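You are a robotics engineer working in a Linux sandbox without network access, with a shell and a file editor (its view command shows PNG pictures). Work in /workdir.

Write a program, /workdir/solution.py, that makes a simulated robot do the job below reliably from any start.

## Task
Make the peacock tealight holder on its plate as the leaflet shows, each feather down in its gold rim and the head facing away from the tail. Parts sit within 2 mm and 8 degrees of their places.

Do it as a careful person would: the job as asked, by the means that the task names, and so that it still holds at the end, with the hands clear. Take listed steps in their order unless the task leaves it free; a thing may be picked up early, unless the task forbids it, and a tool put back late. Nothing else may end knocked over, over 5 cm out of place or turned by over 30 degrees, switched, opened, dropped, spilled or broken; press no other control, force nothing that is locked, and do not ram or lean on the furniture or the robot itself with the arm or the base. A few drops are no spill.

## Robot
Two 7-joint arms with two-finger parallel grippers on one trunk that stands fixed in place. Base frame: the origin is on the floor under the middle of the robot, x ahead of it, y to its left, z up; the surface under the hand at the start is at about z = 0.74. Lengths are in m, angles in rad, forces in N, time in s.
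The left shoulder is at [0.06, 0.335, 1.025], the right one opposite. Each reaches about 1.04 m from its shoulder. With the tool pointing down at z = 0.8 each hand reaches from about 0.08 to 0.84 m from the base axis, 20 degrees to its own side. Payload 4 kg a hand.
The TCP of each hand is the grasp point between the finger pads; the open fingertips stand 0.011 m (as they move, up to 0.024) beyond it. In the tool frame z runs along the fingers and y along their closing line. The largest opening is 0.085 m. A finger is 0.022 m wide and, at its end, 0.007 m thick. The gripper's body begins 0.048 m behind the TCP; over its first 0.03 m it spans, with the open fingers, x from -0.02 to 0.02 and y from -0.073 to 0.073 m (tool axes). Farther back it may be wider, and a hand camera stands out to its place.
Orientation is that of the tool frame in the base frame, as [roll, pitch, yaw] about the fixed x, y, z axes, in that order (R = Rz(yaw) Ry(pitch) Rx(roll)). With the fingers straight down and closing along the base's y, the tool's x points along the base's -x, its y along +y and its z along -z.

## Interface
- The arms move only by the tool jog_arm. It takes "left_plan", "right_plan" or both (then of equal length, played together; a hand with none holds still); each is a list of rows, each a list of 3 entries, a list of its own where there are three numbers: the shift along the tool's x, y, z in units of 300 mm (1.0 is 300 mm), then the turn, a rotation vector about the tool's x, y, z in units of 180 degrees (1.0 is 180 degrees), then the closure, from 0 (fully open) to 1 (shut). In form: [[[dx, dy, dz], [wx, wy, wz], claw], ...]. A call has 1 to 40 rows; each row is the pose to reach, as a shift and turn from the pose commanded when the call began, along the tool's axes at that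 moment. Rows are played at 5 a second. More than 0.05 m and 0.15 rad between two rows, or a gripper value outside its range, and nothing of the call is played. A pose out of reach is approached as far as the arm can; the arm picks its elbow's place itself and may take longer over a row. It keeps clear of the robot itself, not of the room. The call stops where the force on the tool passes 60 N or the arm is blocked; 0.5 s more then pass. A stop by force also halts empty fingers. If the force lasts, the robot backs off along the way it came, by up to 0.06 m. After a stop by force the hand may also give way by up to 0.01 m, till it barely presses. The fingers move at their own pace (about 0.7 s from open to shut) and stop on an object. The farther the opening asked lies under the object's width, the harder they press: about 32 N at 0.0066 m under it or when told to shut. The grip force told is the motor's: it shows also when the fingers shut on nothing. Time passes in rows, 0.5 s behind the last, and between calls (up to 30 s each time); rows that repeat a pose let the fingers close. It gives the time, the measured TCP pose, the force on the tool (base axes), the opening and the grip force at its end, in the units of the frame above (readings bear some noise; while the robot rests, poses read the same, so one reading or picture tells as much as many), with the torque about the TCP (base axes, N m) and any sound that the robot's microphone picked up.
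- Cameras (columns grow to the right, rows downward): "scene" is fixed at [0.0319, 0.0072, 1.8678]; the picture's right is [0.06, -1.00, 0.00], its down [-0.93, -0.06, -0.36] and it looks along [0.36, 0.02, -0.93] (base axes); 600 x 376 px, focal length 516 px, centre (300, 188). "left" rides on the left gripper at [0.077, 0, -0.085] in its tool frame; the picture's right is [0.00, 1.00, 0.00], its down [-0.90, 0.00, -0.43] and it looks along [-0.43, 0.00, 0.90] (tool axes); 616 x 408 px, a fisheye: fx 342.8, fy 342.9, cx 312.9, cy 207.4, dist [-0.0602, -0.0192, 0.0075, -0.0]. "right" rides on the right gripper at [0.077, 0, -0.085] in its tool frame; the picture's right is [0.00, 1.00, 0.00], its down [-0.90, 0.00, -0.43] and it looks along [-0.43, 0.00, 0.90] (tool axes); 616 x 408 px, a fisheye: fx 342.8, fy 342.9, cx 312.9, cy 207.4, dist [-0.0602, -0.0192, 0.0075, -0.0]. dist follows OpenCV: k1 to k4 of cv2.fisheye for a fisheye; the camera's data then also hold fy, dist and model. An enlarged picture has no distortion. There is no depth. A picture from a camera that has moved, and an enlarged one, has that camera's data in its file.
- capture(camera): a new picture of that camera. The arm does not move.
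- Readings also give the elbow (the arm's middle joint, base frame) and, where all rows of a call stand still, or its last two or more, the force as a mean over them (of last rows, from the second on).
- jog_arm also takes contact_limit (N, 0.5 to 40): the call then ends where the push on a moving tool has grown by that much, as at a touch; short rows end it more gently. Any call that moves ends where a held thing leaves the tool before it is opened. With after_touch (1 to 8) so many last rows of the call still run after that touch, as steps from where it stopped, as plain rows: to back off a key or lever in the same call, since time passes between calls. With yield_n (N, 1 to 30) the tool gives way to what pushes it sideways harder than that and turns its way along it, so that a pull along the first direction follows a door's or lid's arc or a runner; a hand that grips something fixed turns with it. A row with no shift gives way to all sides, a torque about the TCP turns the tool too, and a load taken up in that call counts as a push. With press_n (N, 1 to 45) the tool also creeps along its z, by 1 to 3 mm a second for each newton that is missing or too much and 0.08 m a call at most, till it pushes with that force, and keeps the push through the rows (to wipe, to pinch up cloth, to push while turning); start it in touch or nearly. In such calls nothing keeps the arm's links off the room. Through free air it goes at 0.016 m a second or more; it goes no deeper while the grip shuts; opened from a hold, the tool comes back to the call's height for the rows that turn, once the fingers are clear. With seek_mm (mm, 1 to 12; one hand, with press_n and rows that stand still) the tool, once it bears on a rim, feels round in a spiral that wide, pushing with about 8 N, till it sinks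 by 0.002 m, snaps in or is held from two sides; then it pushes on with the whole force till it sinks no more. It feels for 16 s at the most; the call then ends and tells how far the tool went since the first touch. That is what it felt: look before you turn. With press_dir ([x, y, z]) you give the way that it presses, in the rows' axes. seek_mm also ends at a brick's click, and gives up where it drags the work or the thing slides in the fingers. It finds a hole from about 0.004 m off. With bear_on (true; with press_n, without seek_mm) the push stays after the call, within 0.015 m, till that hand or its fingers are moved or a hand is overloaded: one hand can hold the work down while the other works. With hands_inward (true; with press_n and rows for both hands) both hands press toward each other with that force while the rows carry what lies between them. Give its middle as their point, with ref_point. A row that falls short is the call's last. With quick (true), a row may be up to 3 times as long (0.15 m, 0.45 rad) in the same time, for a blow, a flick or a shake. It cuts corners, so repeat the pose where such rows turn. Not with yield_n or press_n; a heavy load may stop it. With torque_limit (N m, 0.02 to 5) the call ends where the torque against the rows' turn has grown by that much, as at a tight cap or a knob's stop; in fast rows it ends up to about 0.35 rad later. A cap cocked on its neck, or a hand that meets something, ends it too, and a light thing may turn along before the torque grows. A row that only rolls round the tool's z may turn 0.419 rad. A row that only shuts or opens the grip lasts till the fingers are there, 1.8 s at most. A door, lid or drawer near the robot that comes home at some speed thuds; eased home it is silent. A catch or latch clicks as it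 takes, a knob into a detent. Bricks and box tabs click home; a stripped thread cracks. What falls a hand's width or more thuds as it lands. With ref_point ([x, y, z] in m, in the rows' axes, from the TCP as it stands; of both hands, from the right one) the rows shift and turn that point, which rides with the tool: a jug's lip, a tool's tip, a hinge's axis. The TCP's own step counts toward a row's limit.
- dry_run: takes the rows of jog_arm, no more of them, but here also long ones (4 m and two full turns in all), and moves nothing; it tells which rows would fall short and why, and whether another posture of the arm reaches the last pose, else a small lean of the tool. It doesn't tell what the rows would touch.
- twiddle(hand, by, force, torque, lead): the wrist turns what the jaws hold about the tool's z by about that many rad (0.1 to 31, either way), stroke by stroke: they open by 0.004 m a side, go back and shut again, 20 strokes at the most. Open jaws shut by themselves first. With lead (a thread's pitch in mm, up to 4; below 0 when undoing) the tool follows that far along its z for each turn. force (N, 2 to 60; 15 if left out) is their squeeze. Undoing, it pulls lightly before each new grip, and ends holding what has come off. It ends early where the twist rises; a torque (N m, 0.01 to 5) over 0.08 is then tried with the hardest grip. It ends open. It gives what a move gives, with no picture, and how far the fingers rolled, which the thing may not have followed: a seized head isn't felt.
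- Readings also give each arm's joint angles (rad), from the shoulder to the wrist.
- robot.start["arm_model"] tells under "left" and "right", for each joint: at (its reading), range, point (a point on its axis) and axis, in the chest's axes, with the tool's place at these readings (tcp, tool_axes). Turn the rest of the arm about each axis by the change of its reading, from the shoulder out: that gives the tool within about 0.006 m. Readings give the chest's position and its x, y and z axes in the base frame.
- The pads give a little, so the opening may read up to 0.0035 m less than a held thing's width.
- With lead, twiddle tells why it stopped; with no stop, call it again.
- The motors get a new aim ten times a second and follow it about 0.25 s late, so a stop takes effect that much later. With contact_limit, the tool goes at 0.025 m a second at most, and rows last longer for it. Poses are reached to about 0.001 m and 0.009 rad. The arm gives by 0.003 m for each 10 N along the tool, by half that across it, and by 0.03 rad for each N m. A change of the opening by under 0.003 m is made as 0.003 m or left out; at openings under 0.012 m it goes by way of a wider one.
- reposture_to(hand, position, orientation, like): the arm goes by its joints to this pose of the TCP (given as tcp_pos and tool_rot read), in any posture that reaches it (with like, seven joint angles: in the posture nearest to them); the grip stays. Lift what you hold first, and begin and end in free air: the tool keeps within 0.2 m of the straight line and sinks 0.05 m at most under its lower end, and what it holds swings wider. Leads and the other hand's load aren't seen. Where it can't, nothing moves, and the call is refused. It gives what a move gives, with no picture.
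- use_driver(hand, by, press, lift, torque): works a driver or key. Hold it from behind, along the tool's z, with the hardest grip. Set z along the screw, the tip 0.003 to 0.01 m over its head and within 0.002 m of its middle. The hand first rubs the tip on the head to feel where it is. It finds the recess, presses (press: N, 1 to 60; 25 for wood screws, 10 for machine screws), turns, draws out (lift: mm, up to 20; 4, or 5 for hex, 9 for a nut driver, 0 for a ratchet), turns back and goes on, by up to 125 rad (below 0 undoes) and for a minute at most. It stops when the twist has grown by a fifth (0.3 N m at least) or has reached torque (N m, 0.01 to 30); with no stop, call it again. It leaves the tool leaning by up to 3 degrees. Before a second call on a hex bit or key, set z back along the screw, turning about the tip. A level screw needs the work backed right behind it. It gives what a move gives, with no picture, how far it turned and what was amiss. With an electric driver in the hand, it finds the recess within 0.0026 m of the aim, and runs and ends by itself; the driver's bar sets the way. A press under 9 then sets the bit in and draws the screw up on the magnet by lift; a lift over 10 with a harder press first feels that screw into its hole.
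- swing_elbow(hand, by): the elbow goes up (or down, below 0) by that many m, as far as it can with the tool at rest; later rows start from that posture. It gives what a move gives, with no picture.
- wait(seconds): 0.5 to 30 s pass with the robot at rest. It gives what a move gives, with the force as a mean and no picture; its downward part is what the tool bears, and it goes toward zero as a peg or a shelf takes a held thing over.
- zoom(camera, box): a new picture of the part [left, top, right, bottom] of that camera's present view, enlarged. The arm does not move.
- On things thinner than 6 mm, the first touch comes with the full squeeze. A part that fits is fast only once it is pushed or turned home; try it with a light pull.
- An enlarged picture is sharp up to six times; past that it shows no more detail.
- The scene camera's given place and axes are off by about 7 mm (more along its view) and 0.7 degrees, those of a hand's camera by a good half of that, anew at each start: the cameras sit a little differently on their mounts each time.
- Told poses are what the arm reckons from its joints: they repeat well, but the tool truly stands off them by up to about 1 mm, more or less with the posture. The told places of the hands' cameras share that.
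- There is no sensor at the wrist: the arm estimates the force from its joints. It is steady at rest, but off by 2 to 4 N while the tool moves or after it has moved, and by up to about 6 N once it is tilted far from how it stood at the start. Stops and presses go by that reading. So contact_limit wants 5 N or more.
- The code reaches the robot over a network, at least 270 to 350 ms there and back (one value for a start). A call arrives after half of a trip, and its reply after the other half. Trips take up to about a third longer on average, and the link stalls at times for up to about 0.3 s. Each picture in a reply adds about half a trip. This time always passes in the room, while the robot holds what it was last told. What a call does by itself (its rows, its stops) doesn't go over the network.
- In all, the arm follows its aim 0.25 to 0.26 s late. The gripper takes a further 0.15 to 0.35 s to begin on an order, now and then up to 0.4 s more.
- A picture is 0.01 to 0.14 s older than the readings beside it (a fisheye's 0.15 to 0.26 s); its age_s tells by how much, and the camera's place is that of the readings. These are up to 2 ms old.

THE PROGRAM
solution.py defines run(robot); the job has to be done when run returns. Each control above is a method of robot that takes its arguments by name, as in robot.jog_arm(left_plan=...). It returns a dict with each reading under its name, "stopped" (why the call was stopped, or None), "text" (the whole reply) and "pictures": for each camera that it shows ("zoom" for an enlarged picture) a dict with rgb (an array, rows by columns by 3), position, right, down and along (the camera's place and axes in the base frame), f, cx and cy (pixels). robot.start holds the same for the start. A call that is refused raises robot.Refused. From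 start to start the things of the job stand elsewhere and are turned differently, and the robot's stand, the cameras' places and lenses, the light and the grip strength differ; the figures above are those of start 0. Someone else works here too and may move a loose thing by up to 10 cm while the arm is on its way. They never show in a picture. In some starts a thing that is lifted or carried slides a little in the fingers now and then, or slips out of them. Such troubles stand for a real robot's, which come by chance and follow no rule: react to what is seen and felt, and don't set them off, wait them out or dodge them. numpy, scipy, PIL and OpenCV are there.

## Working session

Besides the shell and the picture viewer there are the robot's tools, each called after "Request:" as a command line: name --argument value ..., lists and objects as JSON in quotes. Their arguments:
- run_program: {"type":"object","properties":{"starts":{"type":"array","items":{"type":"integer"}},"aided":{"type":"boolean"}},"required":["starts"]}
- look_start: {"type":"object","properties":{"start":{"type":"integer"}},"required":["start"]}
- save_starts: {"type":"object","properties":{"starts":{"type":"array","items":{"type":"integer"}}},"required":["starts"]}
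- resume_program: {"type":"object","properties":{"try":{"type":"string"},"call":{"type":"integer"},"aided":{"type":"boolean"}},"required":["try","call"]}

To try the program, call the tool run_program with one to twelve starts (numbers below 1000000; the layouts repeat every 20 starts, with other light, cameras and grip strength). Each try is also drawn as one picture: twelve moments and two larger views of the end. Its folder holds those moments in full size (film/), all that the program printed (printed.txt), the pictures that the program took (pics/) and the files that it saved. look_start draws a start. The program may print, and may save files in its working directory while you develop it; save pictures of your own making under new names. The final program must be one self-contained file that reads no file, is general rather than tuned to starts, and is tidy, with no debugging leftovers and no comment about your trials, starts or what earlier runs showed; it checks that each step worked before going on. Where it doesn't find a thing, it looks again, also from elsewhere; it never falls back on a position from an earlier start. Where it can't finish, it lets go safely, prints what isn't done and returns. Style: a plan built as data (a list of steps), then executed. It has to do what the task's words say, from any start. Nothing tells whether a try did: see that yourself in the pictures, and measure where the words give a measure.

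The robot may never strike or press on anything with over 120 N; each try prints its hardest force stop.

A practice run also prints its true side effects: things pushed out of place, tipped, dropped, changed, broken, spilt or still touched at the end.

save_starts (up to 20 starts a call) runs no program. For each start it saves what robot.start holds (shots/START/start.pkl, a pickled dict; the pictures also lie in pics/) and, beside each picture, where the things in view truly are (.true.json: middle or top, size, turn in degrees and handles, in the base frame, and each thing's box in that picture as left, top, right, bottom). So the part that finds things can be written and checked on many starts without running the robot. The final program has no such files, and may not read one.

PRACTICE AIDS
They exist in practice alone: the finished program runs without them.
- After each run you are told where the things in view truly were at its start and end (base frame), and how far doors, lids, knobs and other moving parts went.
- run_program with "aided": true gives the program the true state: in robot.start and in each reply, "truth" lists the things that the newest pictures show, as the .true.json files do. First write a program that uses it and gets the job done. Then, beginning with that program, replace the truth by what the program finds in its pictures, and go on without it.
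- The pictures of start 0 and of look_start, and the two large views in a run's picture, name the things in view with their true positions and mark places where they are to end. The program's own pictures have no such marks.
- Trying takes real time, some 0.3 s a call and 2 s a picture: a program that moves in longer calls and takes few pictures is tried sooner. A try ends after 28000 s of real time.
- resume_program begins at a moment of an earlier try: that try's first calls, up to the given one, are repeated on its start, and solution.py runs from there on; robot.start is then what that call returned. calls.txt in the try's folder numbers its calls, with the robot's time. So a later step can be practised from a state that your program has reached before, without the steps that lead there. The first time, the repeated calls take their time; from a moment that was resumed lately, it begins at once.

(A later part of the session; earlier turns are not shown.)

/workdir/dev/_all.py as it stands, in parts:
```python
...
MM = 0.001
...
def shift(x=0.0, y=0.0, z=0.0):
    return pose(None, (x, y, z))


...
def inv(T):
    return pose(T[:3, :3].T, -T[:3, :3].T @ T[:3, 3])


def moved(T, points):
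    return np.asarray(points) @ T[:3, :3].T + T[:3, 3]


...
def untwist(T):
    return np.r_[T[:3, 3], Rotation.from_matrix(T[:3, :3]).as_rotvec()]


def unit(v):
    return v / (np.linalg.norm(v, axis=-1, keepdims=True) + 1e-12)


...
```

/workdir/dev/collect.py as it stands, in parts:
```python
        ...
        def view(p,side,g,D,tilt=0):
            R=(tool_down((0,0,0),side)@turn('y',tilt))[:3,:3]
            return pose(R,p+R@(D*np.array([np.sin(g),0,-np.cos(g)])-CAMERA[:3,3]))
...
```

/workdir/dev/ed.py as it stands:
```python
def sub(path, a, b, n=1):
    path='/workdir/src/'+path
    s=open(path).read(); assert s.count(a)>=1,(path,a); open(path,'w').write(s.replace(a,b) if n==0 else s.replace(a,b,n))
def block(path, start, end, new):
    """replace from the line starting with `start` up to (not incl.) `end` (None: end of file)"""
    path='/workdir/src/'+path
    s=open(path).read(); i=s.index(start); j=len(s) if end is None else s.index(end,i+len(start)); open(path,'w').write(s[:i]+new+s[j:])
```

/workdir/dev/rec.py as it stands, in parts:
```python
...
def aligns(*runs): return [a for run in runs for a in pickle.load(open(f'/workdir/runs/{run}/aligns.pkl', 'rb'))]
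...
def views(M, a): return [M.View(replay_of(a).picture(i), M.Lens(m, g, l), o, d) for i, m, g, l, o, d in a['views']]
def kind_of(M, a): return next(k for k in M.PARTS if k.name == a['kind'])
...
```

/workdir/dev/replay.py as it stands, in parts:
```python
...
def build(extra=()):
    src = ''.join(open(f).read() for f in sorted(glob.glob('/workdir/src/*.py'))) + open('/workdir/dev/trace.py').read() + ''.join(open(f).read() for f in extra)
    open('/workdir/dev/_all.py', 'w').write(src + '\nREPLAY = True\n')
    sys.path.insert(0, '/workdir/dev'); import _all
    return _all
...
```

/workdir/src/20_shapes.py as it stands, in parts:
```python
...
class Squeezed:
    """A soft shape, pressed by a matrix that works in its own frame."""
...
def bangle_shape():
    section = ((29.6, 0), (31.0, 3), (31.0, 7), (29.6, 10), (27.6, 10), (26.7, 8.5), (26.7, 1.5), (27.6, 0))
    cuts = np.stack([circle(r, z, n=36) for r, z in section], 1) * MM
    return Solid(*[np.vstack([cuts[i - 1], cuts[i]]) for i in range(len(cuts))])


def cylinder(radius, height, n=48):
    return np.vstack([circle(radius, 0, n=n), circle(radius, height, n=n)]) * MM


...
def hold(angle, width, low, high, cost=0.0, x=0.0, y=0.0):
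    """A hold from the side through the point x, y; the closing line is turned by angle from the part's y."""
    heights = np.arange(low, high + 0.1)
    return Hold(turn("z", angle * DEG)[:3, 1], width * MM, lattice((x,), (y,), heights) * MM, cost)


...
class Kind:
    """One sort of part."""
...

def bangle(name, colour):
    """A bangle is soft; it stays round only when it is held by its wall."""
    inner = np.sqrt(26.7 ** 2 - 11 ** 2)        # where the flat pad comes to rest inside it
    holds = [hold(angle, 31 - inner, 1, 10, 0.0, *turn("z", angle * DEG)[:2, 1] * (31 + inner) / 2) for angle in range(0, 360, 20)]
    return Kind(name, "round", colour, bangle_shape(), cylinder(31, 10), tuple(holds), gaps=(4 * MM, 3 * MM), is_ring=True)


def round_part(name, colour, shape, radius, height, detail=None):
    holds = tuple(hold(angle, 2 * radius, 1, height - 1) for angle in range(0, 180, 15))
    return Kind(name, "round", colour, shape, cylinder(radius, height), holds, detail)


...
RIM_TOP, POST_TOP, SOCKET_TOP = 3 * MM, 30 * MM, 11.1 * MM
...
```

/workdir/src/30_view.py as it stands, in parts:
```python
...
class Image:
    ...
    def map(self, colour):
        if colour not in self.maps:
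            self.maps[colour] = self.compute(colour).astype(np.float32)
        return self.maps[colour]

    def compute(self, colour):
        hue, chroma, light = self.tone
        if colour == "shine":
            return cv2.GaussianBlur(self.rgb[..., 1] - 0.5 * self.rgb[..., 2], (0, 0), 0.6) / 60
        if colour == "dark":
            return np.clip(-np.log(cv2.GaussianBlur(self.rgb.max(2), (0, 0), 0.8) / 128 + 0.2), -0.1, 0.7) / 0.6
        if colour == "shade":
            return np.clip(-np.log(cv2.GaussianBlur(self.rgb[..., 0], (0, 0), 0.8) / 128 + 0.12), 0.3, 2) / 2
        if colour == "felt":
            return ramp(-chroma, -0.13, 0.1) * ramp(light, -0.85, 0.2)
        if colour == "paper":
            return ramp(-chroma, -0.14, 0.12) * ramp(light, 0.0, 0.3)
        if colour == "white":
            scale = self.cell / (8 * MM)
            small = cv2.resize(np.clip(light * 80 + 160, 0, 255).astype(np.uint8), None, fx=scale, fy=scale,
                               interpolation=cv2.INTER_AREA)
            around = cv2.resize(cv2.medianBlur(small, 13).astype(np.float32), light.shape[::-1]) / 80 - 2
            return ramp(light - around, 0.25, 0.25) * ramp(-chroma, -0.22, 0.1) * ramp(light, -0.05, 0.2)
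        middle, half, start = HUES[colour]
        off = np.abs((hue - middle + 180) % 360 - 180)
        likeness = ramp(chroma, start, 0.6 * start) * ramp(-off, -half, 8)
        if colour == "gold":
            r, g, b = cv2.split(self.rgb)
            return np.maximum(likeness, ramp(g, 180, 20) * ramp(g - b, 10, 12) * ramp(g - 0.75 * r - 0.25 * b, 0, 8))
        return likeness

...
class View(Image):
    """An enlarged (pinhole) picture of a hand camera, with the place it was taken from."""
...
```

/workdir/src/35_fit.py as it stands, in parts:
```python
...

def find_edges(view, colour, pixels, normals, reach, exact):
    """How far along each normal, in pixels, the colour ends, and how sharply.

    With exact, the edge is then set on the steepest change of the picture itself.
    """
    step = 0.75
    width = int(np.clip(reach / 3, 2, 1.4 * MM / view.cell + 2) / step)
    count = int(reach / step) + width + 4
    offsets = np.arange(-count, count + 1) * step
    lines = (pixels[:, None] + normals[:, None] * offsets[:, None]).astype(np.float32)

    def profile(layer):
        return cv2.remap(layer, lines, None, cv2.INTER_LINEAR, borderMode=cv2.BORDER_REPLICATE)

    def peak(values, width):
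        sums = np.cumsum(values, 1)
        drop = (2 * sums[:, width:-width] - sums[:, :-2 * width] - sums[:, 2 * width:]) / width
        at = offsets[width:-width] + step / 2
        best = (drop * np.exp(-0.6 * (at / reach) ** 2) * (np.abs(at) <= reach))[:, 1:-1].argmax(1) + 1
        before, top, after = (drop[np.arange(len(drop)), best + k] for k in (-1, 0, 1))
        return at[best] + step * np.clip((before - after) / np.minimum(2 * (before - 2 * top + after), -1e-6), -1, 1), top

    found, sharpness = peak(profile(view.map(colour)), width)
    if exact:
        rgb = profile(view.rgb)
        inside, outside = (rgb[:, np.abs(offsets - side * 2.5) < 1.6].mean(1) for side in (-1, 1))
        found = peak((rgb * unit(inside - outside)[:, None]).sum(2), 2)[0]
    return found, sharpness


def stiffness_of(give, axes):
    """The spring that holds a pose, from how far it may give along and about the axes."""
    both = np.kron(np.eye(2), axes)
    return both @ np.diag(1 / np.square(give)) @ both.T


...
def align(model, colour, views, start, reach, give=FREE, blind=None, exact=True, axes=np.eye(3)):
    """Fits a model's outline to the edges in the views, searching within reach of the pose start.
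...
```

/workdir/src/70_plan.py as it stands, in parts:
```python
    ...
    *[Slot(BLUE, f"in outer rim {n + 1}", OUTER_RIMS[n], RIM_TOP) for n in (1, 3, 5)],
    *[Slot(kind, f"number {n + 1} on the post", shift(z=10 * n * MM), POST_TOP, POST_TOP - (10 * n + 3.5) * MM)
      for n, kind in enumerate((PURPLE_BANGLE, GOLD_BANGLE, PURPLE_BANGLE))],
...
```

View /workdir/pics/m.png

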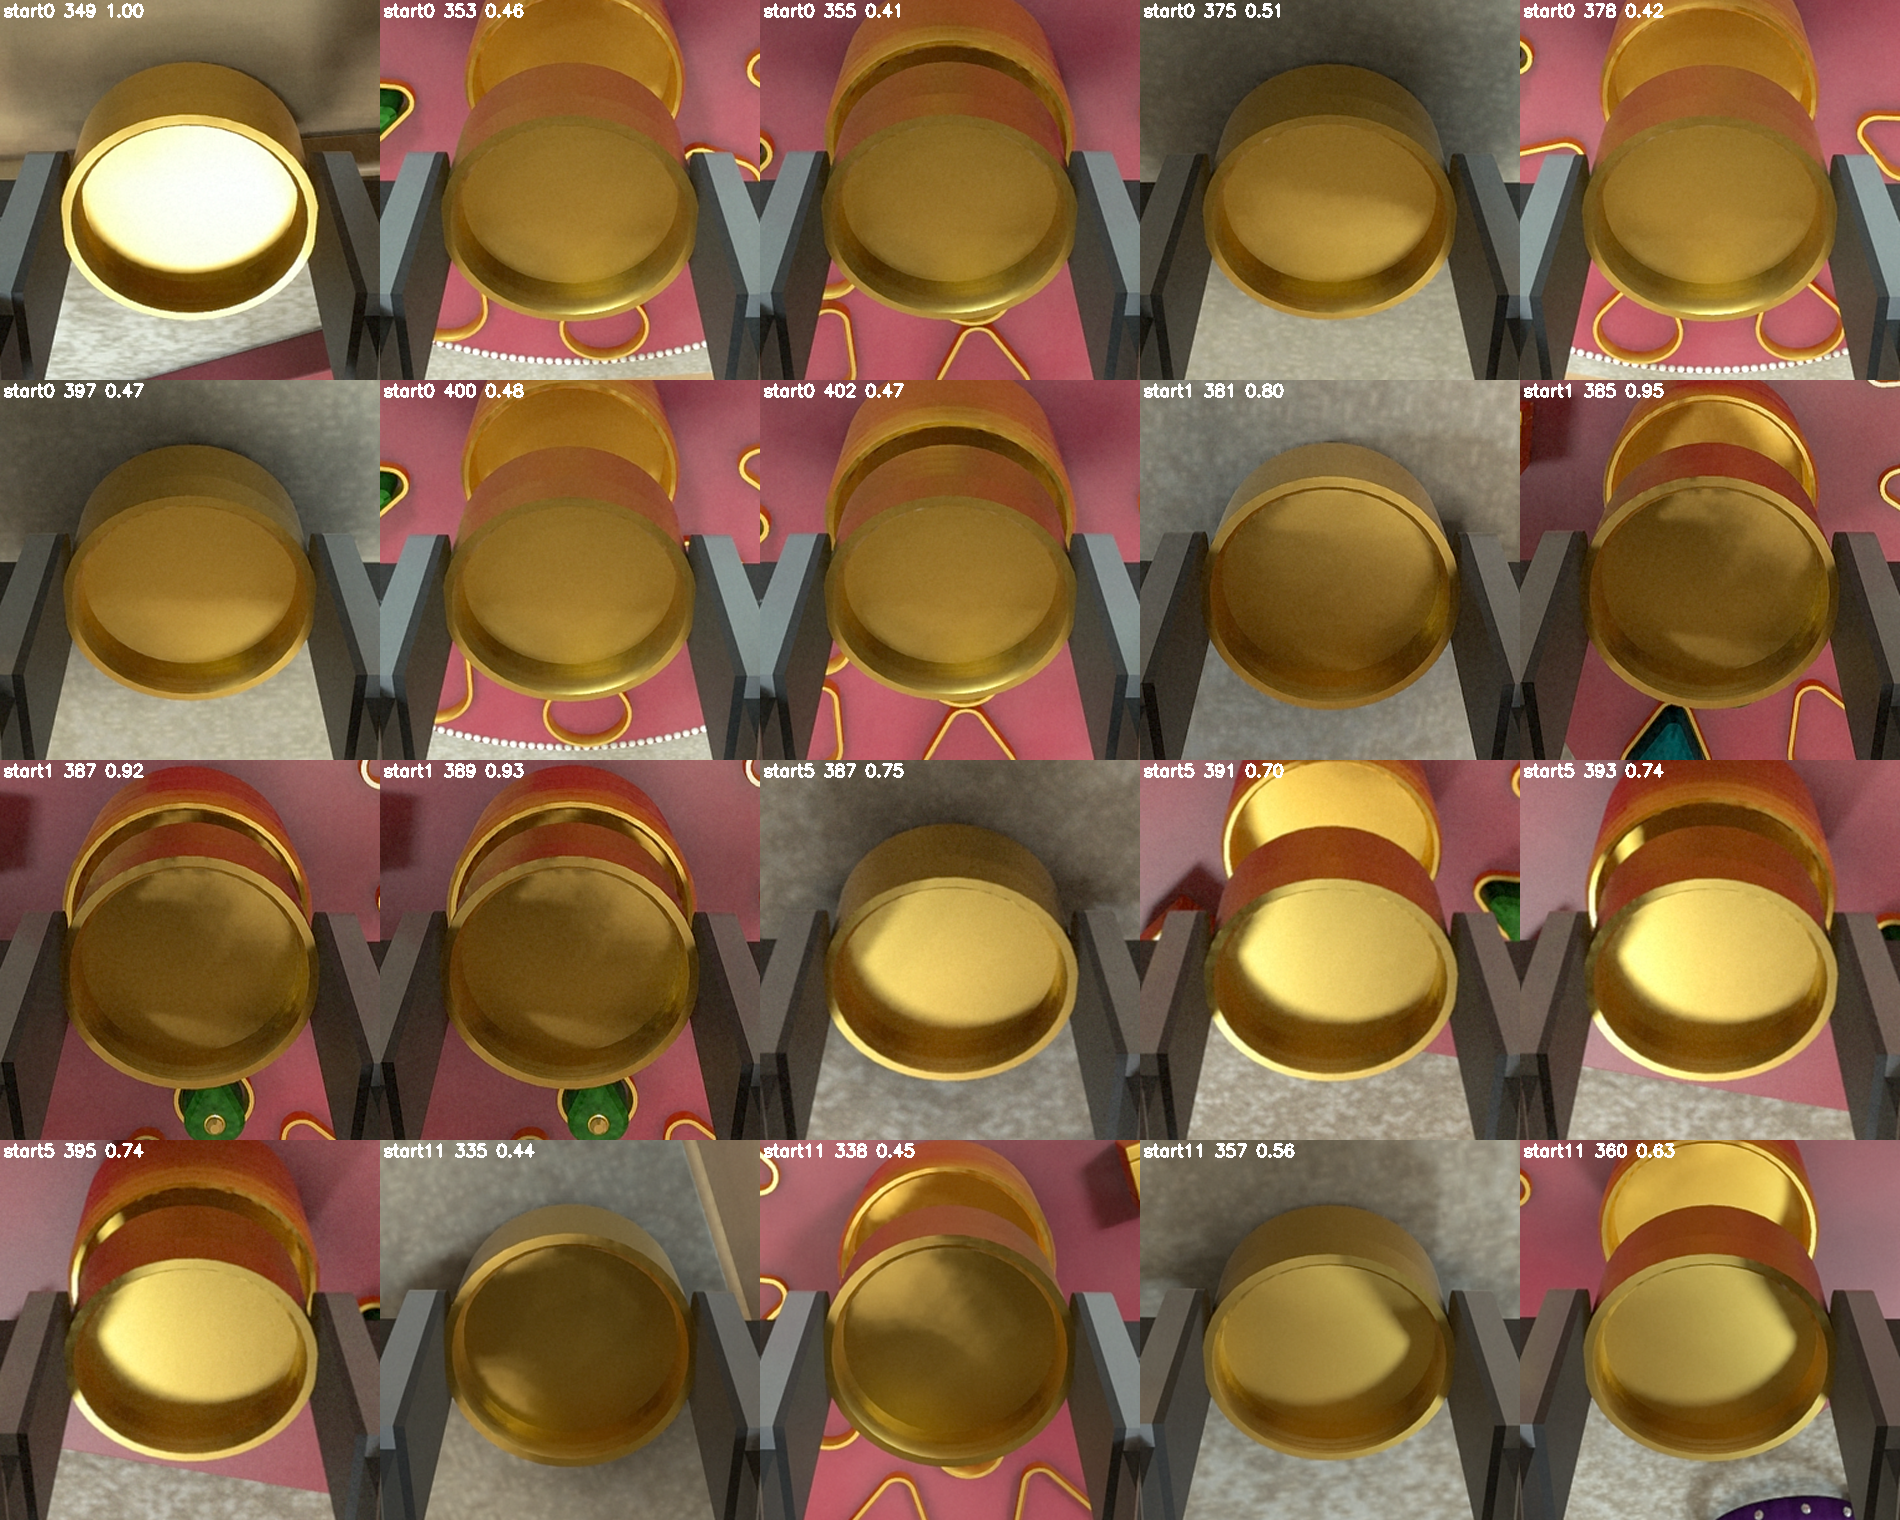

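```bash
cd /workdir/dev && cat > e1.py <<'E'
from ed import *
block('20_shapes.py','def bangle(name','def round_part','''def bangle(name, colour):
    holds = tuple(hold(angle, 62, 1, 9) for angle in range(0, 180, 15))
    return Kind(name, "round", colour, bangle_shape(), cylinder(31, 10), holds, gaps=(4 * MM, 2.5 * MM), is_ring=True)


''')
sub('70_plan.py','POST_TOP, POST_TOP - (10 * n + 3.5) * MM)','POST_TOP, POST_TOP - 10 * n * MM)')
block('35_fit.py','def find_edges','def stiffness_of','''def find_edges(view, colour, pixels, normals, reach, exact):
    """How far along each normal, in pixels, the colour ends (with no colour: changes most), and how sharply.

    With exact, the edge is then set on the steepest change of the picture itself.
    """
    step = 0.75
    width = int(np.clip(reach / 3, 2, 1.4 * MM / view.cell + 2) / step)
    count = int(reach / step) + width + 4
    offsets = np.arange(-count, count + 1) * step
    lines = (pixels[:, None] + normals[:, None] * offsets[:, None]).astype(np.float32)

    def profile(layer):
        return cv2.remap(layer, lines, None, cv2.INTER_LINEAR, borderMode=cv2.BORDER_REPLICATE)

    def peak(values, width):
        sums = np.cumsum(values, 1)
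        drop = (2 * sums[:, width:-width] - sums[:, :-2 * width] - sums[:, 2 * width:]) / width
        drop = np.linalg.norm(drop, axis=2) if drop.ndim > 2 else drop
        at = offsets[width:-width] + step / 2
        best = (drop * np.exp(-0.6 * (at / reach) ** 2) * (np.abs(at) <= reach))[:, 1:-1].argmax(1) + 1
        before, top, after = (drop[np.arange(len(drop)), best + k] for k in (-1, 0, 1))
        return at[best] + step * np.clip((before - after) / np.minimum(2 * (before - 2 * top + after), -1e-6), -1, 1), top

    found, sharpness = peak(profile(view.map(colour)), width)
    if exact:
        rgb = profile(view.rgb)
        inside, outside = (rgb[:, np.abs(offsets - side * 2.5) < 1.6].mean(1) for side in (-1, 1))
        found = peak((rgb * unit(inside - outside)[:, None]).sum(2), 2)[0]
    return found, sharpness


''')
sub('30_view.py','''        if colour == "shine":''','''        if colour == "any":
            return np.log(cv2.GaussianBlur(self.rgb, (0, 0), 1.0) + 20)
        if colour == "shine":''')
sub('35_fit.py','(with no colour: changes most)','(or any colour changes most)')
E
python e1.py; cd ..; ./build.sh; cd dev; python rec.py 014_start0 | tail -1
cat > t31.py <<'E'
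from rec import *
from mont import mont
M=build(); np.set_printoptions(precision=2,suppress=True)
A=[a for a in aligns('013_start0','013_start1','013_start5','013_start11') if a['who'][0]=='measure_load' and 'bangle' not in a['kind']]
def fit(v,k,start,width,colour,reach,shape=None,give=(0.003,0.001,1e-5,1e-4,1e-4,0.2)):
    L=M.inv(v.tool)@start
    sq=np.diag([1,min(v.opening/width,1),1,1]); model=M.Squeezed(shape or k.shape,M.inv(L)@sq@L)
    z=start[:3,2]; x=M.unit(np.cross(v.tool[:3,1],z))
    if k.form=='round': give=give[:5]+(1e-4,)
    return M.align(model,colour,[v],start,reach,give,M.View.gripper,axes=np.c_[x,np.cross(z,x),z])
ref=None
for a in A:
    v=views(M,a)[0]; k=kind_of(M,a); w=a['load'][2]
    first='pick' in a['who']
    if first: ref=a['load'][1]
    start=v.tool@ref
    f=fit(v,k,start,w,'any',0.0012) if not first else fit(v,k,start,w,'shade' if k.form!='round' else k.colour,0.003)
    def d(T): e=M.inv(v.tool)@T; r=ref; return np.r_[(M.moved(e,k.middle)-M.moved(r,k.middle))[:2]*1000, M.untwist(M.inv(r)@e)[5]/M.DEG]
    s=f"{a['run'][4:]:8}{a['call']:4} {k.name[-14:]:14} {'PICK' if first else '    '} old {a['support']:.2f} {d(a['pose'])} new {f.support:.2f} {d(f.pose)}"
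    if first:
        g=fit(v,k,f.pose,w,'any',0.0012); s+=f" any {g.support:.2f} {d(g.pose)}"; ref=M.inv(v.tool)@g.pose
    else:
        s+=' slid:'
        for e in ((0,0,0.002),(0,0,0.004),(0.002,0,0),(-0.002,0,0)):
            st=v.tool@M.shift(*e)@ref; g=fit(v,k,st,w,'any',0.0012); s+=f" {g.support:.2f}/{np.linalg.norm((g.pose-st)[:3,3])*1000:.1f}"
    print(s)
E
python t31.py | cut -c1-170
```

```text
calls 136 sim 325 cpu 20 real 19
start0    56  green feather PICK old 0.68 [ 0.71  0.17 -1.44] new 0.68 [ 0.71  0.17 -1.44] any 0.78 [ 0.68  0.17 -1.38]
start0    60  green feather      old 0.98 [-0.38 -0.11  0.88] new 1.00 [-0.38 -0.1   0.87] slid: 1.00/1.6 0.42/1.4 1.00/2.4 1.00/1.6
start0    62  green feather      old 0.53 [ 0.01 -0.84  9.86] new 0.91 [-0.1  -0.18  0.35] slid: 0.93/1.6 0.47/0.8 0.60/2.6 0.91/1.9
start0    64  green feather      old 0.67 [ 0.04 -0.    0.93] new 1.00 [-0.16 -0.12  0.16] slid: 0.98/1.6 0.76/1.7 1.00/2.1 1.00/1.7
start0    66  green feather      old 0.56 [ 0.04  0.07 -1.12] new 1.00 [-0.25 -0.    1.73] slid: 1.00/1.6 0.70/1.5 0.66/1.8 1.00/1.7
start0    68  green feather      old 0.50 [ 0.03 -0.77  8.08] new 0.98 [-0.21 -0.    1.85] slid: 1.00/1.6 0.52/1.4 0.56/2.5 0.98/1.8
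start0    70  green feather      old 0.67 [0.04 0.02 0.62] new 0.98 [-0.34 -0.07  0.76] slid: 1.00/1.6 0.55/1.2 0.89/2.0 0.98/1.7
start0    96 e teal feather PICK old 0.71 [-0.43 -0.01  0.35] new 0.71 [-0.43 -0.01  0.35] any 0.92 [-0.42 -0.01  0.39]
start0   101 e teal feather      old 1.00 [-0.06  0.01  0.04] new 1.00 [-0.06  0.01  0.04] slid: 0.62/1.1 0.85/2.1 1.00/2.1 1.00/1.9
start0   103 e teal feather      old 0.65 [-0.03  0.01  0.29] new 1.00 [0.   0.04 0.38] slid: 0.61/1.0 0.66/0.6 1.00/2.0 1.00/2.0
start0   349 candle cup     PICK old 1.00 [0.22 0.06 1.62] new 0.58 [-0.19  0.24 -0.  ] any 0.66 [ 0.4   0.08 -0.  ]
start0   353 candle cup          old 0.46 [0.02 0.03 1.58] new 0.60 [0.05 0.07 0.  ] slid: 0.50/0.1 0.51/1.5 0.44/0.7 0.60/2.0
start0   355 candle cup          old 0.41 [-0.22  0.02 -2.41] new 0.65 [-0.94  0.02 -0.  ] slid: 0.54/1.4 0.47/0.5 0.76/0.7 0.65/1.1
start0   375 candle cup     PICK old 0.51 [ 1.14  0.01 -7.03] new 0.44 [-0.17  0.07 -0.  ] any 0.58 [-0.16  0.04 -0.  ]
start0   378 candle cup          old 0.42 [  1.36  -0.   -12.24] new 0.48 [-0.03 -0.01 -0.  ] slid: 0.82/0.5 0.56/0.4 0.46/0.3 0.48/2.0
start0   397 candle cup     PICK old 0.47 [ 0.47 -0.02  5.28] new 0.50 [-0.8  -0.08 -0.  ] any 0.57 [-0.79  0.02 -0.  ]
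start0   400 candle cup          old 0.48 [ 1.59 -0.05  5.03] new 0.52 [ 0.05 -0.07 -0.  ] slid: 0.82/0.5 0.47/0.6 0.54/0.4 0.52/2.0
start0   402 candle cup          old 0.47 [ 1.28 -0.04 -1.62] new 0.62 [ 0.05 -0.1  -0.  ] slid: 0.82/0.7 0.51/0.7 0.63/1.9 0.62/2.1
start0   426 tealight       PICK old 0.52 [-0.31 -0.04 -3.92] new 0.58 [-0.51 -0.63  0.  ] any 0.67 [-0.42 -0.61  0.  ]
start0   429 tealight            old 0.91 [-0.62  0.61 -2.55] new 0.99 [-0.68  0.62  0.  ] slid: 0.86/2.1 0.00/0.0 0.99/2.8 0.99/1.5
start0   431 tealight            old 0.70 [-0.67  0.6  -4.89] new 1.00 [-0.71  0.59 -0.  ] slid: 0.80/2.1 0.66/3.3 1.00/2.8 1.00/1.4
start0   433 tealight            old 1.00 [-0.61  0.64  2.76] new 0.99 [-0.68  0.6  -0.  ] slid: 0.81/2.1 0.66/3.3 0.99/2.7 0.99/1.4
start0   435 tealight            old 1.00 [-0.66  0.59 -1.9 ] new 1.00 [-0.7  0.6  0. ] slid: 0.82/2.1 0.68/3.3 1.00/2.8 1.00/1.4
start0   437 tealight            old 0.94 [-0.61  0.6  -4.75] new 0.99 [-0.68  0.6  -0.  ] slid: 0.79/2.1 0.65/3.3 0.99/2.7 0.99/1.4
start0   439 tealight            old 0.99 [-0.63  0.64  3.2 ] new 0.98 [-0.69  0.61  0.  ] slid: 0.80/2.1 0.71/3.3 0.98/2.8 0.98/1.4
start0   460 peacock head   PICK old 0.85 [-0.08  0.15  0.3 ] new 0.85 [-0.08  0.15  0.3 ] any 0.89 [-0.07  0.21  0.63]
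start0   464 peacock head        old 0.86 [-0.02 -0.13 -1.2 ] new 0.91 [-0.02 -0.06 -0.37] slid: 0.98/1.2 0.93/2.5 0.91/2.0 0.91/2.0
start0   471 peacock head        old 0.86 [-0.02 -0.12 -1.44] new 0.91 [-0.02 -0.05 -0.48] slid: 0.98/1.2 0.94/2.5 0.91/2.0 0.91/2.0
start0   478 peacock head        old 0.84 [-0.02 -0.05 -1.12] new 0.92 [-0.03 -0.05 -0.21] slid: 1.00/1.2 0.94/2.5 0.96/2.0 0.93/2.0
start0   485 peacock head        old 0.91 [-0.03 -0.02 -0.13] new 0.93 [-0.02 -0.03 -0.42] slid: 1.00/1.2 0.96/2.5 0.92/2.0 0.93/2.0
start0   507 peacock head   PICK old 0.89 [-0.44  0.21  1.48] new 0.89 [-0.44  0.21  1.48] any 0.91 [-0.43  0.17  0.28]
start0   512 peacock head        old 0.80 [ 0.   -0.08 -0.11] new 0.93 [ 0.   -0.05 -0.31] slid: 1.00/1.2 0.93/2.4 0.93/2.0 0.91/2.0
start0   519 peacock head        old 0.86 [ 0.01 -0.07 -0.89] new 0.88 [ 0.   -0.16 -1.62] slid: 0.98/1.2 0.96/2.4 0.90/2.0 0.89/2.0
start0   526 peacock head        old 0.82 [ 0.   -0.12 -1.68] new 0.91 [-0.01 -0.06 -0.27] slid: 1.00/1.2 0.96/2.4 0.91/2.0 0.91/2.0
start0   533 peacock head        old 0.84 [ 0.   -0.14 -2.09] new 0.91 [-0.03 -0.07 -0.42] slid: 1.00/1.2 0.97/2.4 0.91/2.0 0.89/2.0
start0   555 peacock head   PICK old 0.98 [-0.52  0.15  0.94] new 0.98 [-0.52  0.15  0.94] any 0.98 [-0.52  0.15  0.7 ]
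start0   560 peacock head        old 0.93 [-0.   -0.03  0.05] new 0.98 [0.01 0.02 0.57] slid: 0.97/1.2 0.88/2.4 0.98/2.0 0.98/2.0
start0   567 peacock head        old 0.90 [-0.01 -0.02 -0.08] new 0.98 [ 0.01 -0.03 -0.61] slid: 0.98/1.2 0.93/2.4 0.98/2.0 0.98/2.0
start0   574 peacock head        old 0.96 [-0.   -0.04 -0.2 ] new 0.98 [0.   0.02 0.7 ] slid: 0.95/1.2 0.91/2.4 0.96/2.0 0.96/2.0
start0   581 peacock head        old 0.94 [-0.02 -0.17 -2.  ] new 0.98 [-0.01 -0.11 -1.34] slid: 0.95/1.2 0.91/2.4 0.96/2.0 1.00/2.0
start1    56  green feather PICK old 0.77 [ 0.12 -0.31  0.62] new 0.77 [ 0.12 -0.31  0.62] any 0.87 [ 0.13 -0.31  0.72]
start1    60  green feather      old 0.96 [0.   0.04 0.11] new 1.00 [0.01 0.04 0.18] slid: 0.65/1.1 0.40/1.2 1.00/2.0 1.00/2.0
start1    62  green feather      old 0.64 [ 0.    0.02 -0.13] new 0.94 [ 0.02  0.04 -0.06] slid: 0.64/1.1 0.66/1.3 0.61/1.4 0.94/2.0
start1    64  green feather      old 0.48 [-0.05 -0.63  8.37] new 0.96 [0.02 0.05 0.25] slid: 0.67/1.2 0.66/1.5 0.66/1.7 0.96/2.0
start1    66  green feather      old 0.65 [0.04 0.   1.7 ] new 0.98 [0.07 0.05 0.48] slid: 0.69/1.2 0.65/1.1 0.64/1.0 0.96/2.1
start1    68  green feather      old 0.60 [-0.04  0.06  0.64] new 0.96 [-0.01  0.02  0.17] slid: 0.85/1.5 0.60/1.0 0.65/2.2 0.96/2.0
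start1    70  green feather      old 0.51 [-0.03 -0.37  5.57] new 0.87 [0.   0.08 0.57] slid: 0.53/0.7 0.69/1.3 0.87/2.0 0.87/2.0
start1    91 e teal feather PICK old 0.94 [ 0.07 -0.17 -0.06] new 0.94 [ 0.07 -0.17 -0.06] any 1.00 [ 0.08 -0.18 -0.07]
start1    95 e teal feather      old 0.96 [-0.04 -0.01  0.02] new 1.00 [-0.05 -0.02  0.02] slid: 0.69/1.4 0.63/2.7 1.00/2.0 1.00/1.9
start1    97 e teal feather      old 0.86 [-0.01  0.01 -0.1 ] new 1.00 [-0.01  0.   -0.  ] slid: 0.66/1.3 0.41/1.4 1.00/2.0 1.00/2.0
start1   103 e teal feather      old 0.97 [-0.06 -0.01  0.01] new 1.00 [-0.06 -0.02  0.01] slid: 0.69/1.4 0.62/2.7 1.00/2.1 1.00/1.9
start1   105 e teal feather      old 0.85 [-0.02 -0.    0.06] new 1.00 [-0.03  0.    0.01] slid: 0.70/1.3 0.38/1.1 1.00/2.0 1.00/2.0
start1   111 e teal feather      old 0.99 [-0.07 -0.03  0.1 ] new 1.00 [-0.07 -0.02  0.08] slid: 0.65/1.5 0.64/2.7 1.00/2.1 1.00/1.9
start1   113 e teal feather      old 0.78 [-0.05 -0.01  0.1 ] new 1.00 [-0.03  0.01  0.01] slid: 0.65/1.5 0.40/1.1 1.00/2.0 1.00/2.0
start1   119 e teal feather      old 0.96 [-0.08 -0.02  0.02] new 1.00 [-0.08 -0.02 -0.01] slid: 0.66/1.5 0.64/2.7 1.00/2.1 1.00/1.9
start1   121 e teal feather      old 0.83 [-0.05 -0.    0.02] new 1.00 [-0.04  0.   -0.01] slid: 0.70/1.4 0.36/1.3 1.00/2.0 1.00/2.0
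start1   123 e teal feather      old 0.79 [-0.05 -0.02  0.17] new 1.00 [-0.04  0.01 -0.02] slid: 0.68/1.4 0.42/1.1 1.00/2.0 1.00/2.0
start1   146 e teal feather PICK old 1.00 [-0.11 -0.35 -0.97] new 1.00 [-0.11 -0.35 -0.97] any 1.00 [-0.11 -0.38 -1.07]
start1   149 e teal feather      old 0.93 [-0.01  0.01  0.03] new 0.96 [-0.02  0.    0.02] slid: 0.71/1.5 0.64/2.7 0.94/2.0 0.96/2.0
start1   151 e teal feather      old 0.87 [0.01 0.01 0.02] new 1.00 [0.01 0.   0.06] slid: 0.72/1.4 0.59/2.5 1.00/2.0 1.00/2.0
start1   381 candle cup     PICK old 0.80 [ 0.64 -0.21  3.5 ] new 0.38 [ 0.04 -0.21 -0.  ] any 0.71 [ 0.87 -0.22 -0.  ]
start1   385 candle cup          old 0.95 [-0.21 -0.   -1.26] new 0.63 [-0.81 -0.04 -0.  ] slid: 0.50/0.4 0.63/1.9 0.47/0.7 0.71/1.1
start1   387 candle cup          old 0.92 [-0.2  -0.   -5.82] new 0.74 [-0.03  0.17  0.  ] slid: 0.68/0.8 0.47/0.7 0.78/0.6 0.73/1.6
start1   389 candle cup          old 0.93 [-0.2  -0.   -0.98] new 0.71 [-0. -0.  0.] slid: 0.69/1.2 0.52/0.5 0.77/0.5 0.68/1.7
start1   413 tealight       PICK old 0.99 [ 0.09 -0.21 -1.86] new 0.98 [ 0.28 -0.18  0.  ] any 0.99 [ 0.28 -0.18  0.  ]
start1   417 tealight            old 0.97 [-0.17 -0.01 -2.4 ] new 0.98 [-0.    0.01  0.  ] slid: 0.82/1.2 0.47/2.3 0.98/2.0 0.98/2.0
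start1   419 tealight            old 0.94 [-0.17  0.02  3.7 ] new 0.96 [0.01 0.07 0.  ] slid: 0.75/1.2 0.46/2.3 0.96/2.0 0.98/1.9
start1   439 peacock head   PICK old 0.97 [-0.67 -0.08  1.76] new 0.97 [-0.67 -0.08  1.76] any 1.00 [-0.67 -0.2   0.94]
start1   444 peacock head        old 0.95 [0.01 0.19 2.34] new 0.97 [ 0.    0.02 -0.12] slid: 0.95/1.2 0.83/2.4 0.98/2.0 0.97/2.0
start1   451 peacock head        old 0.95 [-0.02  0.23  3.9 ] new 0.96 [-0.04  0.02  0.03] slid: 1.00/1.3 0.78/2.5 1.00/2.0 1.00/2.0
start1   453 peacock head        old 0.93 [-0.03  0.18  3.8 ] new 1.00 [-0.    0.12  1.87] slid: 0.97/1.3 0.77/2.5 0.98/1.9 1.00/2.0
start1   460 peacock head        old 0.96 [-0.05  0.11  3.24] new 1.00 [-0.04  0.32  4.44] slid: 0.98/1.3 0.78/2.5 1.00/2.1 1.00/2.0
start1   467 peacock head        old 0.98 [-0.07  0.19  3.8 ] new 0.97 [ 0.03 -0.04  0.14] slid: 0.99/1.3 0.78/2.5 1.00/2.1 0.97/2.0
start1   469 peacock head        old 0.97 [-0.07  0.23  4.84] new 0.98 [-0.09  0.3   4.1 ] slid: 0.98/1.3 0.77/2.6 0.98/2.0 1.00/1.9
start1   491 peacock head   PICK old 0.97 [ 0.07 -0.18  0.5 ] new 0.97 [ 0.07 -0.18  0.5 ] any 0.98 [ 0.06 -0.2   0.98]
start1   494 peacock head        old 0.92 [-0.    0.03 -0.51] new 0.97 [ 0.    0.04 -0.05] slid: 0.99/1.2 0.74/2.4 0.97/2.0 0.95/2.0
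start1   496 peacock head        old 0.95 [ 0.01  0.02 -0.32] new 0.98 [0.02 0.02 0.  ] slid: 0.94/1.2 0.75/2.4 1.00/2.0 0.98/2.0
start1   503 peacock head        old 0.98 [-0.01  0.05  0.08] new 0.98 [-0.01  0.07  0.55] slid: 0.96/1.2 0.74/2.4 0.98/2.0 1.00/2.0
start1   510 peacock head        old 0.97 [-0.03  0.04  0.28] new 0.95 [-0.03  0.18  1.8 ] slid: 0.96/1.2 0.76/2.5 0.97/2.0 0.95/2.0
start1   517 peacock head        old 0.95 [-0.04  0.11  1.22] new 0.98 [-0.04  0.13  1.44] slid: 0.97/1.3 0.73/2.5 0.98/2.0 0.98/2.0
start1   539 peacock head   PICK old 0.68 [-0.09 -0.01  2.14] new 0.68 [-0.09 -0.01  2.14] any 0.70 [-0.04  0.21  6.03]
start1   542 peacock head        old 0.85 [-0.04  0.2   1.34] new 0.87 [-0.04  0.23  2.41] slid: 0.91/1.3 0.79/2.4 0.84/2.0 0.89/2.0
start1   544 peacock head        old 0.84 [0.09 0.16 3.76] new 0.88 [0.04 0.17 3.55] slid: 0.98/1.2 0.80/2.5 0.87/2.0 0.83/2.0
start1   551 peacock head        old 0.90 [ 0.02 -0.23 -1.21] new 0.84 [ 0.   -0.1  -0.88] slid: 1.00/1.2 0.86/2.4 0.82/2.0 0.82/2.0
start1   553 peacock head        old 0.84 [ 0.08 -0.16 -0.19] new 0.82 [ 0.   -0.12 -0.92] slid: 0.98/1.2 0.81/2.4 0.84/2.0 0.83/2.0
start1   560 peacock head        old 0.87 [-0.04 -0.19 -1.61] new 0.83 [-0.04  0.    0.14] slid: 0.97/1.2 0.82/2.5 0.86/2.0 0.95/2.0
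start1   562 peacock head        old 0.91 [ 0.05 -0.31 -2.77] new 0.90 [-0.03 -0.18 -1.81] slid: 0.99/1.3 0.81/2.5 0.89/2.0 0.92/2.0
start1   569 peacock head        old 0.81 [-0.08  0.1   0.53] new 0.84 [-0.03 -0.07 -0.71] slid: 1.00/1.3 0.83/2.5 0.90/2.0 0.82/1.9
start1   571 peacock head        old 0.78 [-0.06  0.1   1.99] new 0.80 [-0.04  0.18  2.86] slid: 1.00/1.3 0.80/2.5 0.83/2.1 0.98/2.0
start5    60  green feather PICK old 0.00 [ 0. -0.  0.] new 0.00 [ 0. -0.  0.] any 0.92 [ 0.5  -0.99  1.03]
start5    80  green feather PICK old 0.74 [ 0.23 -0.26  0.67] new 0.74 [ 0.23 -0.26  0.67] any 0.91 [ 0.21 -0.3   0.51]
start5    83  green feather      old 0.98 [-0.04 -0.02 -0.13] new 1.00 [-0.05 -0.03 -0.18] slid: 1.00/1.4 0.50/1.4 1.00/2.0 1.00/1.9
start5    85  green feather      old 0.50 [ 0.03 -0.7   9.4 ] new 0.91 [-0.    0.03  0.43] slid: 0.92/1.4 0.59/2.4 0.69/2.3 0.91/2.0
start5    87  green feather      old 0.51 [-0.03 -1.01 15.35] new 0.91 [ 0.03  0.02 -0.33] slid: 0.96/1.4 0.48/0.8 0.91/2.0 0.89/2.0
start5    89  green feather      old 0.50 [-0.18 -1.38 21.45] new 0.91 [ 0.06  0.06 -0.41] slid: 0.87/1.4 0.61/1.0 0.91/1.9 0.91/2.1
start5    91  green feather      old 0.51 [-0.04 -1.11 20.42] new 0.94 [0.04 0.05 0.14] slid: 0.94/1.3 0.38/0.7 0.94/1.9 0.94/2.0
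start5    93  green feather      old 0.48 [-0.23 -1.59 25.82] new 0.96 [ 0.07  0.04 -0.25] slid: 0.92/1.4 0.58/1.3 0.96/1.9 0.96/2.1
start5    98  green feather      old 1.00 [-0.07 -0.06  2.26] new 1.00 [-0.09 -0.02  0.06] slid: 1.00/1.4 0.42/1.3 1.00/2.1 1.00/1.9
start5   100  green feather      old 0.54 [ 0.1  -0.54  7.75] new 0.87 [ 0.04 -0.01  0.28] slid: 0.87/1.4 0.54/1.6 0.53/2.5 0.87/2.0
start5   102  green feather      old 0.51 [ 0.01 -0.98 14.79] new 0.96 [-0.03  0.   -0.17] slid: 0.96/1.4 0.67/1.8 0.96/2.0 0.96/2.0
start5   104  green feather      old 0.87 [0.11 0.08 1.69] new 0.91 [ 0.09  0.06 -0.31] slid: 0.92/1.4 0.55/1.1 0.94/1.9 0.94/2.1
start5   106  green feather      old 0.53 [ 0.12 -0.57  8.36] new 0.98 [ 0.04 -0.    0.26] slid: 0.98/1.4 0.61/2.3 0.62/2.2 0.98/2.0
start5   108  green feather      old 0.51 [ 0.05 -0.87 13.34] new 1.00 [0.02 0.03 0.09] slid: 1.00/1.4 0.62/1.6 0.49/2.0 1.00/2.0
start5   140 e teal feather PICK old 0.89 [-0.34  0.07 -0.98] new 0.89 [-0.34  0.07 -0.98] any 0.89 [-0.31  0.1  -1.3 ]
start5   145 e teal feather      old 0.84 [-0.13 -0.15 -0.23] new 1.00 [-0.11 -0.02  0.72] slid: 1.00/1.5 0.77/2.6 0.98/2.1 0.93/1.9
start5   147 e teal feather      old 0.98 [-0.06 -0.1  -0.01] new 1.00 [-0.05 -0.07 -0.05] slid: 1.00/1.4 0.40/1.7 1.00/2.1 1.00/1.9
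start5   387 candle cup     PICK old 0.75 [0.68 0.12 2.26] new 0.45 [-0.8  0.1 -0. ] any 0.53 [-0.79  0.1  -0.  ]
start5   391 candle cup          old 0.70 [1.47 0.02 5.59] new 0.56 [-0.08  0.01 -0.  ] slid: 0.69/0.4 0.51/0.3 0.49/0.2 0.56/1.9
start5   393 candle cup          old 0.74 [1.47 0.02 8.76] new 0.55 [0.01 0.08 0.  ] slid: 0.66/0.4 0.52/0.3 0.55/0.2 0.55/2.0
start5   395 candle cup          old 0.74 [ 1.47  0.03 14.01] new 0.53 [0.   0.02 0.  ] slid: 0.66/0.4 0.48/0.3 0.75/1.9 0.53/2.0
start5   433 tealight       PICK old 1.00 [ 1.16  0.15 -1.44] new 0.99 [ 1.16  0.15 -0.  ] any 1.00 [ 1.16  0.15 -0.  ]
start5   436 tealight            old 1.00 [-0.03 -0.04 -5.38] new 1.00 [-0.03 -0.03 -0.  ] slid: 0.84/1.2 0.76/2.6 1.00/2.0 1.00/2.0
start5   438 tealight            old 0.97 [-0.03 -0.04 -5.88] new 0.98 [-0.04 -0.04 -0.  ] slid: 0.77/1.2 0.70/2.6 0.98/2.0 0.98/2.0
start5   458 peacock head   PICK old 0.73 [-0.56  0.06 -0.9 ] new 0.73 [-0.56  0.06 -0.9 ] any 0.82 [-0.52 -0.22 -5.61]
start5   462 peacock head        old 0.94 [0.07 0.47 6.58] new 0.92 [0.02 0.31 1.65] slid: 0.98/1.2 0.97/2.5 0.90/2.0 0.92/2.0
start5   469 peacock head        old 0.72 [-0.02  0.77 11.19] new 0.86 [0.   0.29 1.54] slid: 1.00/1.2 0.96/2.5 0.86/2.0 0.89/2.0
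start5   476 peacock head        old 0.83 [-0.07  0.49  9.56] new 0.88 [-0.    0.2   0.79] slid: 1.00/1.3 0.96/2.5 0.87/2.0 0.88/2.0
start5   483 peacock head        old 0.77 [-0.08  0.46  9.36] new 0.89 [-0.04  0.34  2.15] slid: 1.00/1.3 0.99/2.5 0.89/2.0 0.86/2.0
start5   505 peacock head   PICK old 0.79 [-0.17  0.24  0.02] new 0.79 [-0.17  0.24  0.02] any 0.81 [-0.16  0.31  0.37]
start5   509 peacock head        old 0.89 [ 0.04 -0.04 -0.8 ] new 0.87 [ 0.03 -0.14 -1.8 ] slid: 0.87/1.2 0.99/2.4 0.88/1.9 0.83/2.0
start5   516 peacock head        old 0.88 [ 0.05  0.01 -0.84] new 0.76 [ 0.01 -0.08 -0.31] slid: 0.89/1.2 1.00/2.4 0.89/1.9 0.79/2.0
start5   523 peacock head        old 0.89 [ 0.02 -0.   -0.71] new 0.73 [-0.01 -0.15 -1.38] slid: 0.89/1.2 0.99/2.4 0.86/2.0 0.85/2.0
start5   530 peacock head        old 0.86 [ 0.03 -0.09 -0.62] new 0.88 [ 0.03 -0.1  -0.39] slid: 1.00/1.2 0.93/2.5 0.88/2.0 0.88/2.0
start5   552 peacock head   PICK old 0.79 [-1.05  0.02 -2.51] new 0.79 [-1.05  0.02 -2.51] any 0.90 [-1.03  0.22 -1.84]
start5   556 peacock head        old 0.90 [ 0.01 -0.02  0.28] new 0.92 [0.01 0.04 0.9 ] slid: 1.00/1.2 0.97/2.5 0.92/2.0 0.56/1.0
start5   563 peacock head        old 0.87 [ 0.   -0.1  -1.19] new 0.92 [ 0.   -0.08 -0.68] slid: 1.00/1.2 0.97/2.5 0.94/2.0 0.94/2.0
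start5   570 peacock head        old 0.90 [0.01 0.11 2.56] new 0.92 [-0.03  0.04  0.67] slid: 1.00/1.3 0.98/2.5 0.94/2.0 0.94/2.0
start5   577 peacock head        old 0.81 [-0.04  0.09  2.63] new 0.94 [-0.05 -0.11 -0.66] slid: 1.00/1.3 0.99/2.5 0.92/2.0 0.94/1.9
start11   54  green feather PICK old 1.00 [-0.66 -0.12 -1.05] new 1.00 [-0.66 -0.12 -1.05] any 1.00 [-0.66 -0.13 -1.25]
start11   59  green feather      old 1.00 [-0.06 -0.02  0.09] new 1.00 [-0.06 -0.02  0.05] slid: 1.00/1.3 0.82/2.5 1.00/2.1 1.00/1.9
start11   61  green feather      old 0.77 [-0.01 -0.05  0.45] new 1.00 [-0.04 -0.03  0.1 ] slid: 1.00/1.3 0.51/2.0 1.00/2.0 1.00/2.0
start11   63  green feather      old 0.91 [-0.02 -0.    0.2 ] new 1.00 [-0.03  0.    0.12] slid: 1.00/1.3 0.51/1.5 1.00/2.0 1.00/2.0
start11   65  green feather      old 0.90 [-0.05 -0.03  0.17] new 1.00 [-0.05 -0.04  0.28] slid: 1.00/1.3 0.53/1.8 1.00/2.0 1.00/1.9
start11   92 e teal feather PICK old 0.96 [ 0.71 -0.42  1.11] new 0.96 [ 0.71 -0.42  1.11] any 0.99 [ 0.7  -0.45  1.21]
start11   97 e teal feather      old 1.00 [-0.03  0.05 -0.08] new 1.00 [-0.03  0.04 -0.07] slid: 0.67/1.1 0.74/1.9 1.00/2.0 1.00/2.0
start11   99 e teal feather      old 0.59 [ 0.03 -0.82  7.03] new 0.97 [0.04 0.06 0.23] slid: 0.63/1.0 0.49/1.4 0.69/1.2 0.60/0.7
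start11  101 e teal feather      old 0.72 [0.08 0.08 0.71] new 1.00 [ 0.03  0.08 -0.02] slid: 0.65/1.0 0.81/1.8 0.99/2.0 0.59/0.7
start11  103 e teal feather      old 0.71 [0.04 0.1  0.19] new 0.97 [0.01 0.07 0.18] slid: 0.63/1.1 0.66/0.7 0.73/1.9 0.57/0.7
start11  335 candle cup     PICK old 0.44 [ 0.38 -0.06 -1.21] new 0.41 [-0.37 -0.18 -0.  ] any 0.62 [ 0.24 -0.2  -0.  ]
start11  338 candle cup          old 0.45 [ 0.18  0.11 -6.89] new 0.59 [-0.56  0.1   0.  ] slid: 0.88/1.4 0.50/1.3 0.51/1.2 0.58/1.3
start11  357 candle cup     PICK old 0.56 [ 0.57 -0.03 -2.92] new 0.42 [-0.67 -0.11 -0.  ] any 0.48 [-0.61 -0.09 -0.  ]
start11  360 candle cup          old 0.63 [1.15 0.02 3.13] new 0.62 [-0.18  0.06 -0.  ] slid: 0.79/0.6 0.53/0.6 0.49/0.5 0.62/1.8
start11  362 candle cup          old 0.71 [ 1.17  0.04 -1.9 ] new 0.56 [-0.12 -0.01 -0.  ] slid: 0.79/0.6 0.61/0.6 0.59/1.5 0.17/1.4
start11  429 tealight       PICK old 0.42 [-0.11 -2.03  2.29] new 0.43 [-0.12 -2.02  0.  ] any 0.50 [-0.13 -2.03  0.  ]
start11  433 tealight            old 0.38 [2.34 2.75 0.16] new 0.53 [-0.    0.04  0.  ] slid: 0.45/1.1 0.43/2.1 0.53/2.0 0.54/2.0
start11  452 tealight       PICK old 0.67 [ 0.16  0.03 -4.83] new 0.69 [ 0.14 -0.01 -0.  ] any 0.62 [0.57 0.62 0.  ]
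start11  455 tealight            old 0.66 [-0.89 -1.29 -3.27] new 0.71 [-0.4  -0.57  0.  ] slid: 0.60/1.6 0.57/2.5 0.71/2.5 0.71/1.7
start11  457 tealight            old 0.68 [-0.95 -1.31 -2.12] new 0.65 [-0.44 -0.54  0.  ] slid: 0.54/1.6 0.56/2.5 0.65/2.5 0.74/1.7
start11  462 tealight            old 0.67 [-0.9  -1.29  0.04] new 0.73 [-0.42 -0.57 -0.  ] slid: 0.57/1.6 0.56/2.5 0.74/2.5 0.72/1.7
start11  464 tealight            old 0.72 [-0.93 -1.29  1.66] new 0.63 [-0.42 -0.56  0.  ] slid: 0.58/1.6 0.56/2.5 0.63/2.5 0.76/1.7
start11  466 tealight            old 0.70 [-0.94 -1.3   3.66] new 0.65 [-0.42 -0.57 -0.  ] slid: 0.58/1.6 0.55/2.5 0.64/2.5 0.77/1.7
start11  468 tealight            old 0.68 [-0.94 -1.27  5.8 ] new 0.65 [-0.43 -0.54  0.  ] slid: 0.54/1.6 0.55/2.5 0.64/2.5 0.76/1.6
start11  489 peacock head   PICK old 0.54 [ 0.09  0.13 -4.5 ] new 0.54 [ 0.09  0.13 -4.5 ] any 0.75 [ 0.21  0.27 -2.11]
start11  517 peacock head   PICK old 0.47 [-0.    0.01  0.89] new 0.47 [-0.    0.01  0.89] any 0.47 [0.11 0.02 2.18]
start11  522 peacock head        old 0.45 [ 0.56  0.09 -0.76] new 0.48 [0.57 0.06 1.77] slid: 0.68/2.0 0.00/0.0 0.63/5.8 0.00/0.0
start11  528 peacock head        old 0.48 [1.21 0.2  0.42] new 0.52 [0.96 0.14 1.63] slid: 0.62/1.9 0.00/0.0 0.64/5.7 0.00/0.0
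start11  530 peacock head        old 0.63 [ 2.19  0.24 -0.72] new 0.74 [ 0.51 -0.89  1.5 ] slid: 0.59/1.8 0.00/0.0 0.64/5.6 0.00/0.0
start11  536 peacock head        old 0.62 [ 2.59  0.41 -0.33] new 0.40 [0.51 0.09 1.78] slid: 0.74/2.1 0.00/0.0 0.60/5.6 0.00/0.0
start11  542 peacock head        old 0.59 [2.9  0.43 1.42] new 0.43 [ 0.5  -0.03  1.81] slid: 0.66/1.0 0.16/2.0 0.58/4.8 0.00/0.0
start11  568 peacock head   PICK old 0.66 [0.65 0.06 1.01] new 0.66 [0.65 0.06 1.01] any 0.89 [ 0.64 -0.14  5.37]
start11  572 peacock head        old 0.63 [ 0.02  0.17 -5.19] new 0.89 [-0.03 -0.21  0.11] slid: 0.83/1.2 0.79/2.3 0.89/2.0 0.78/0.3
start11  574 peacock head        old 0.68 [ 0.01  0.06 -3.34] new 0.83 [-0.   -0.1  -0.44] slid: 0.88/1.1 0.81/2.2 0.83/2.0 0.83/0.3
start11  581 peacock head        old 0.61 [-0.    0.02 -4.28] new 0.83 [-0.03 -0.12 -0.53] slid: 0.85/1.1 0.80/2.3 0.81/2.0 0.79/0.3
start11  583 peacock head        old 0.58 [ 0.03  0.15 -3.94] new 0.92 [ 0.03 -0.15  0.19] slid: 0.90/1.1 0.81/2.2 0.89/2.0 0.83/0.3
start11  590 peacock head        old 0.66 [ 0.04 -0.02 -5.88] new 0.89 [-0.03 -0.15  0.2 ] slid: 0.83/1.2 0.77/2.3 0.89/2.0 0.83/0.2
start11  592 peacock head        old 0.65 [ 0.06  0.07 -6.79] new 0.89 [ 0.05 -0.14 -0.71] slid: 0.90/1.1 0.79/2.2 0.92/1.9 0.81/0.2
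start11  599 peacock head        old 0.61 [ 0.03  0.15 -7.42] new 0.81 [-0.   -0.13  0.53] slid: 0.87/1.1 0.81/2.2 0.83/2.0 0.83/0.3
start11  601 peacock head        old 0.57 [ 0.08  0.02 -7.47] new 0.95 [ 0.07 -0.35  2.13] slid: 0.85/1.1 0.86/2.2 0.92/1.9 0.77/0.3
```

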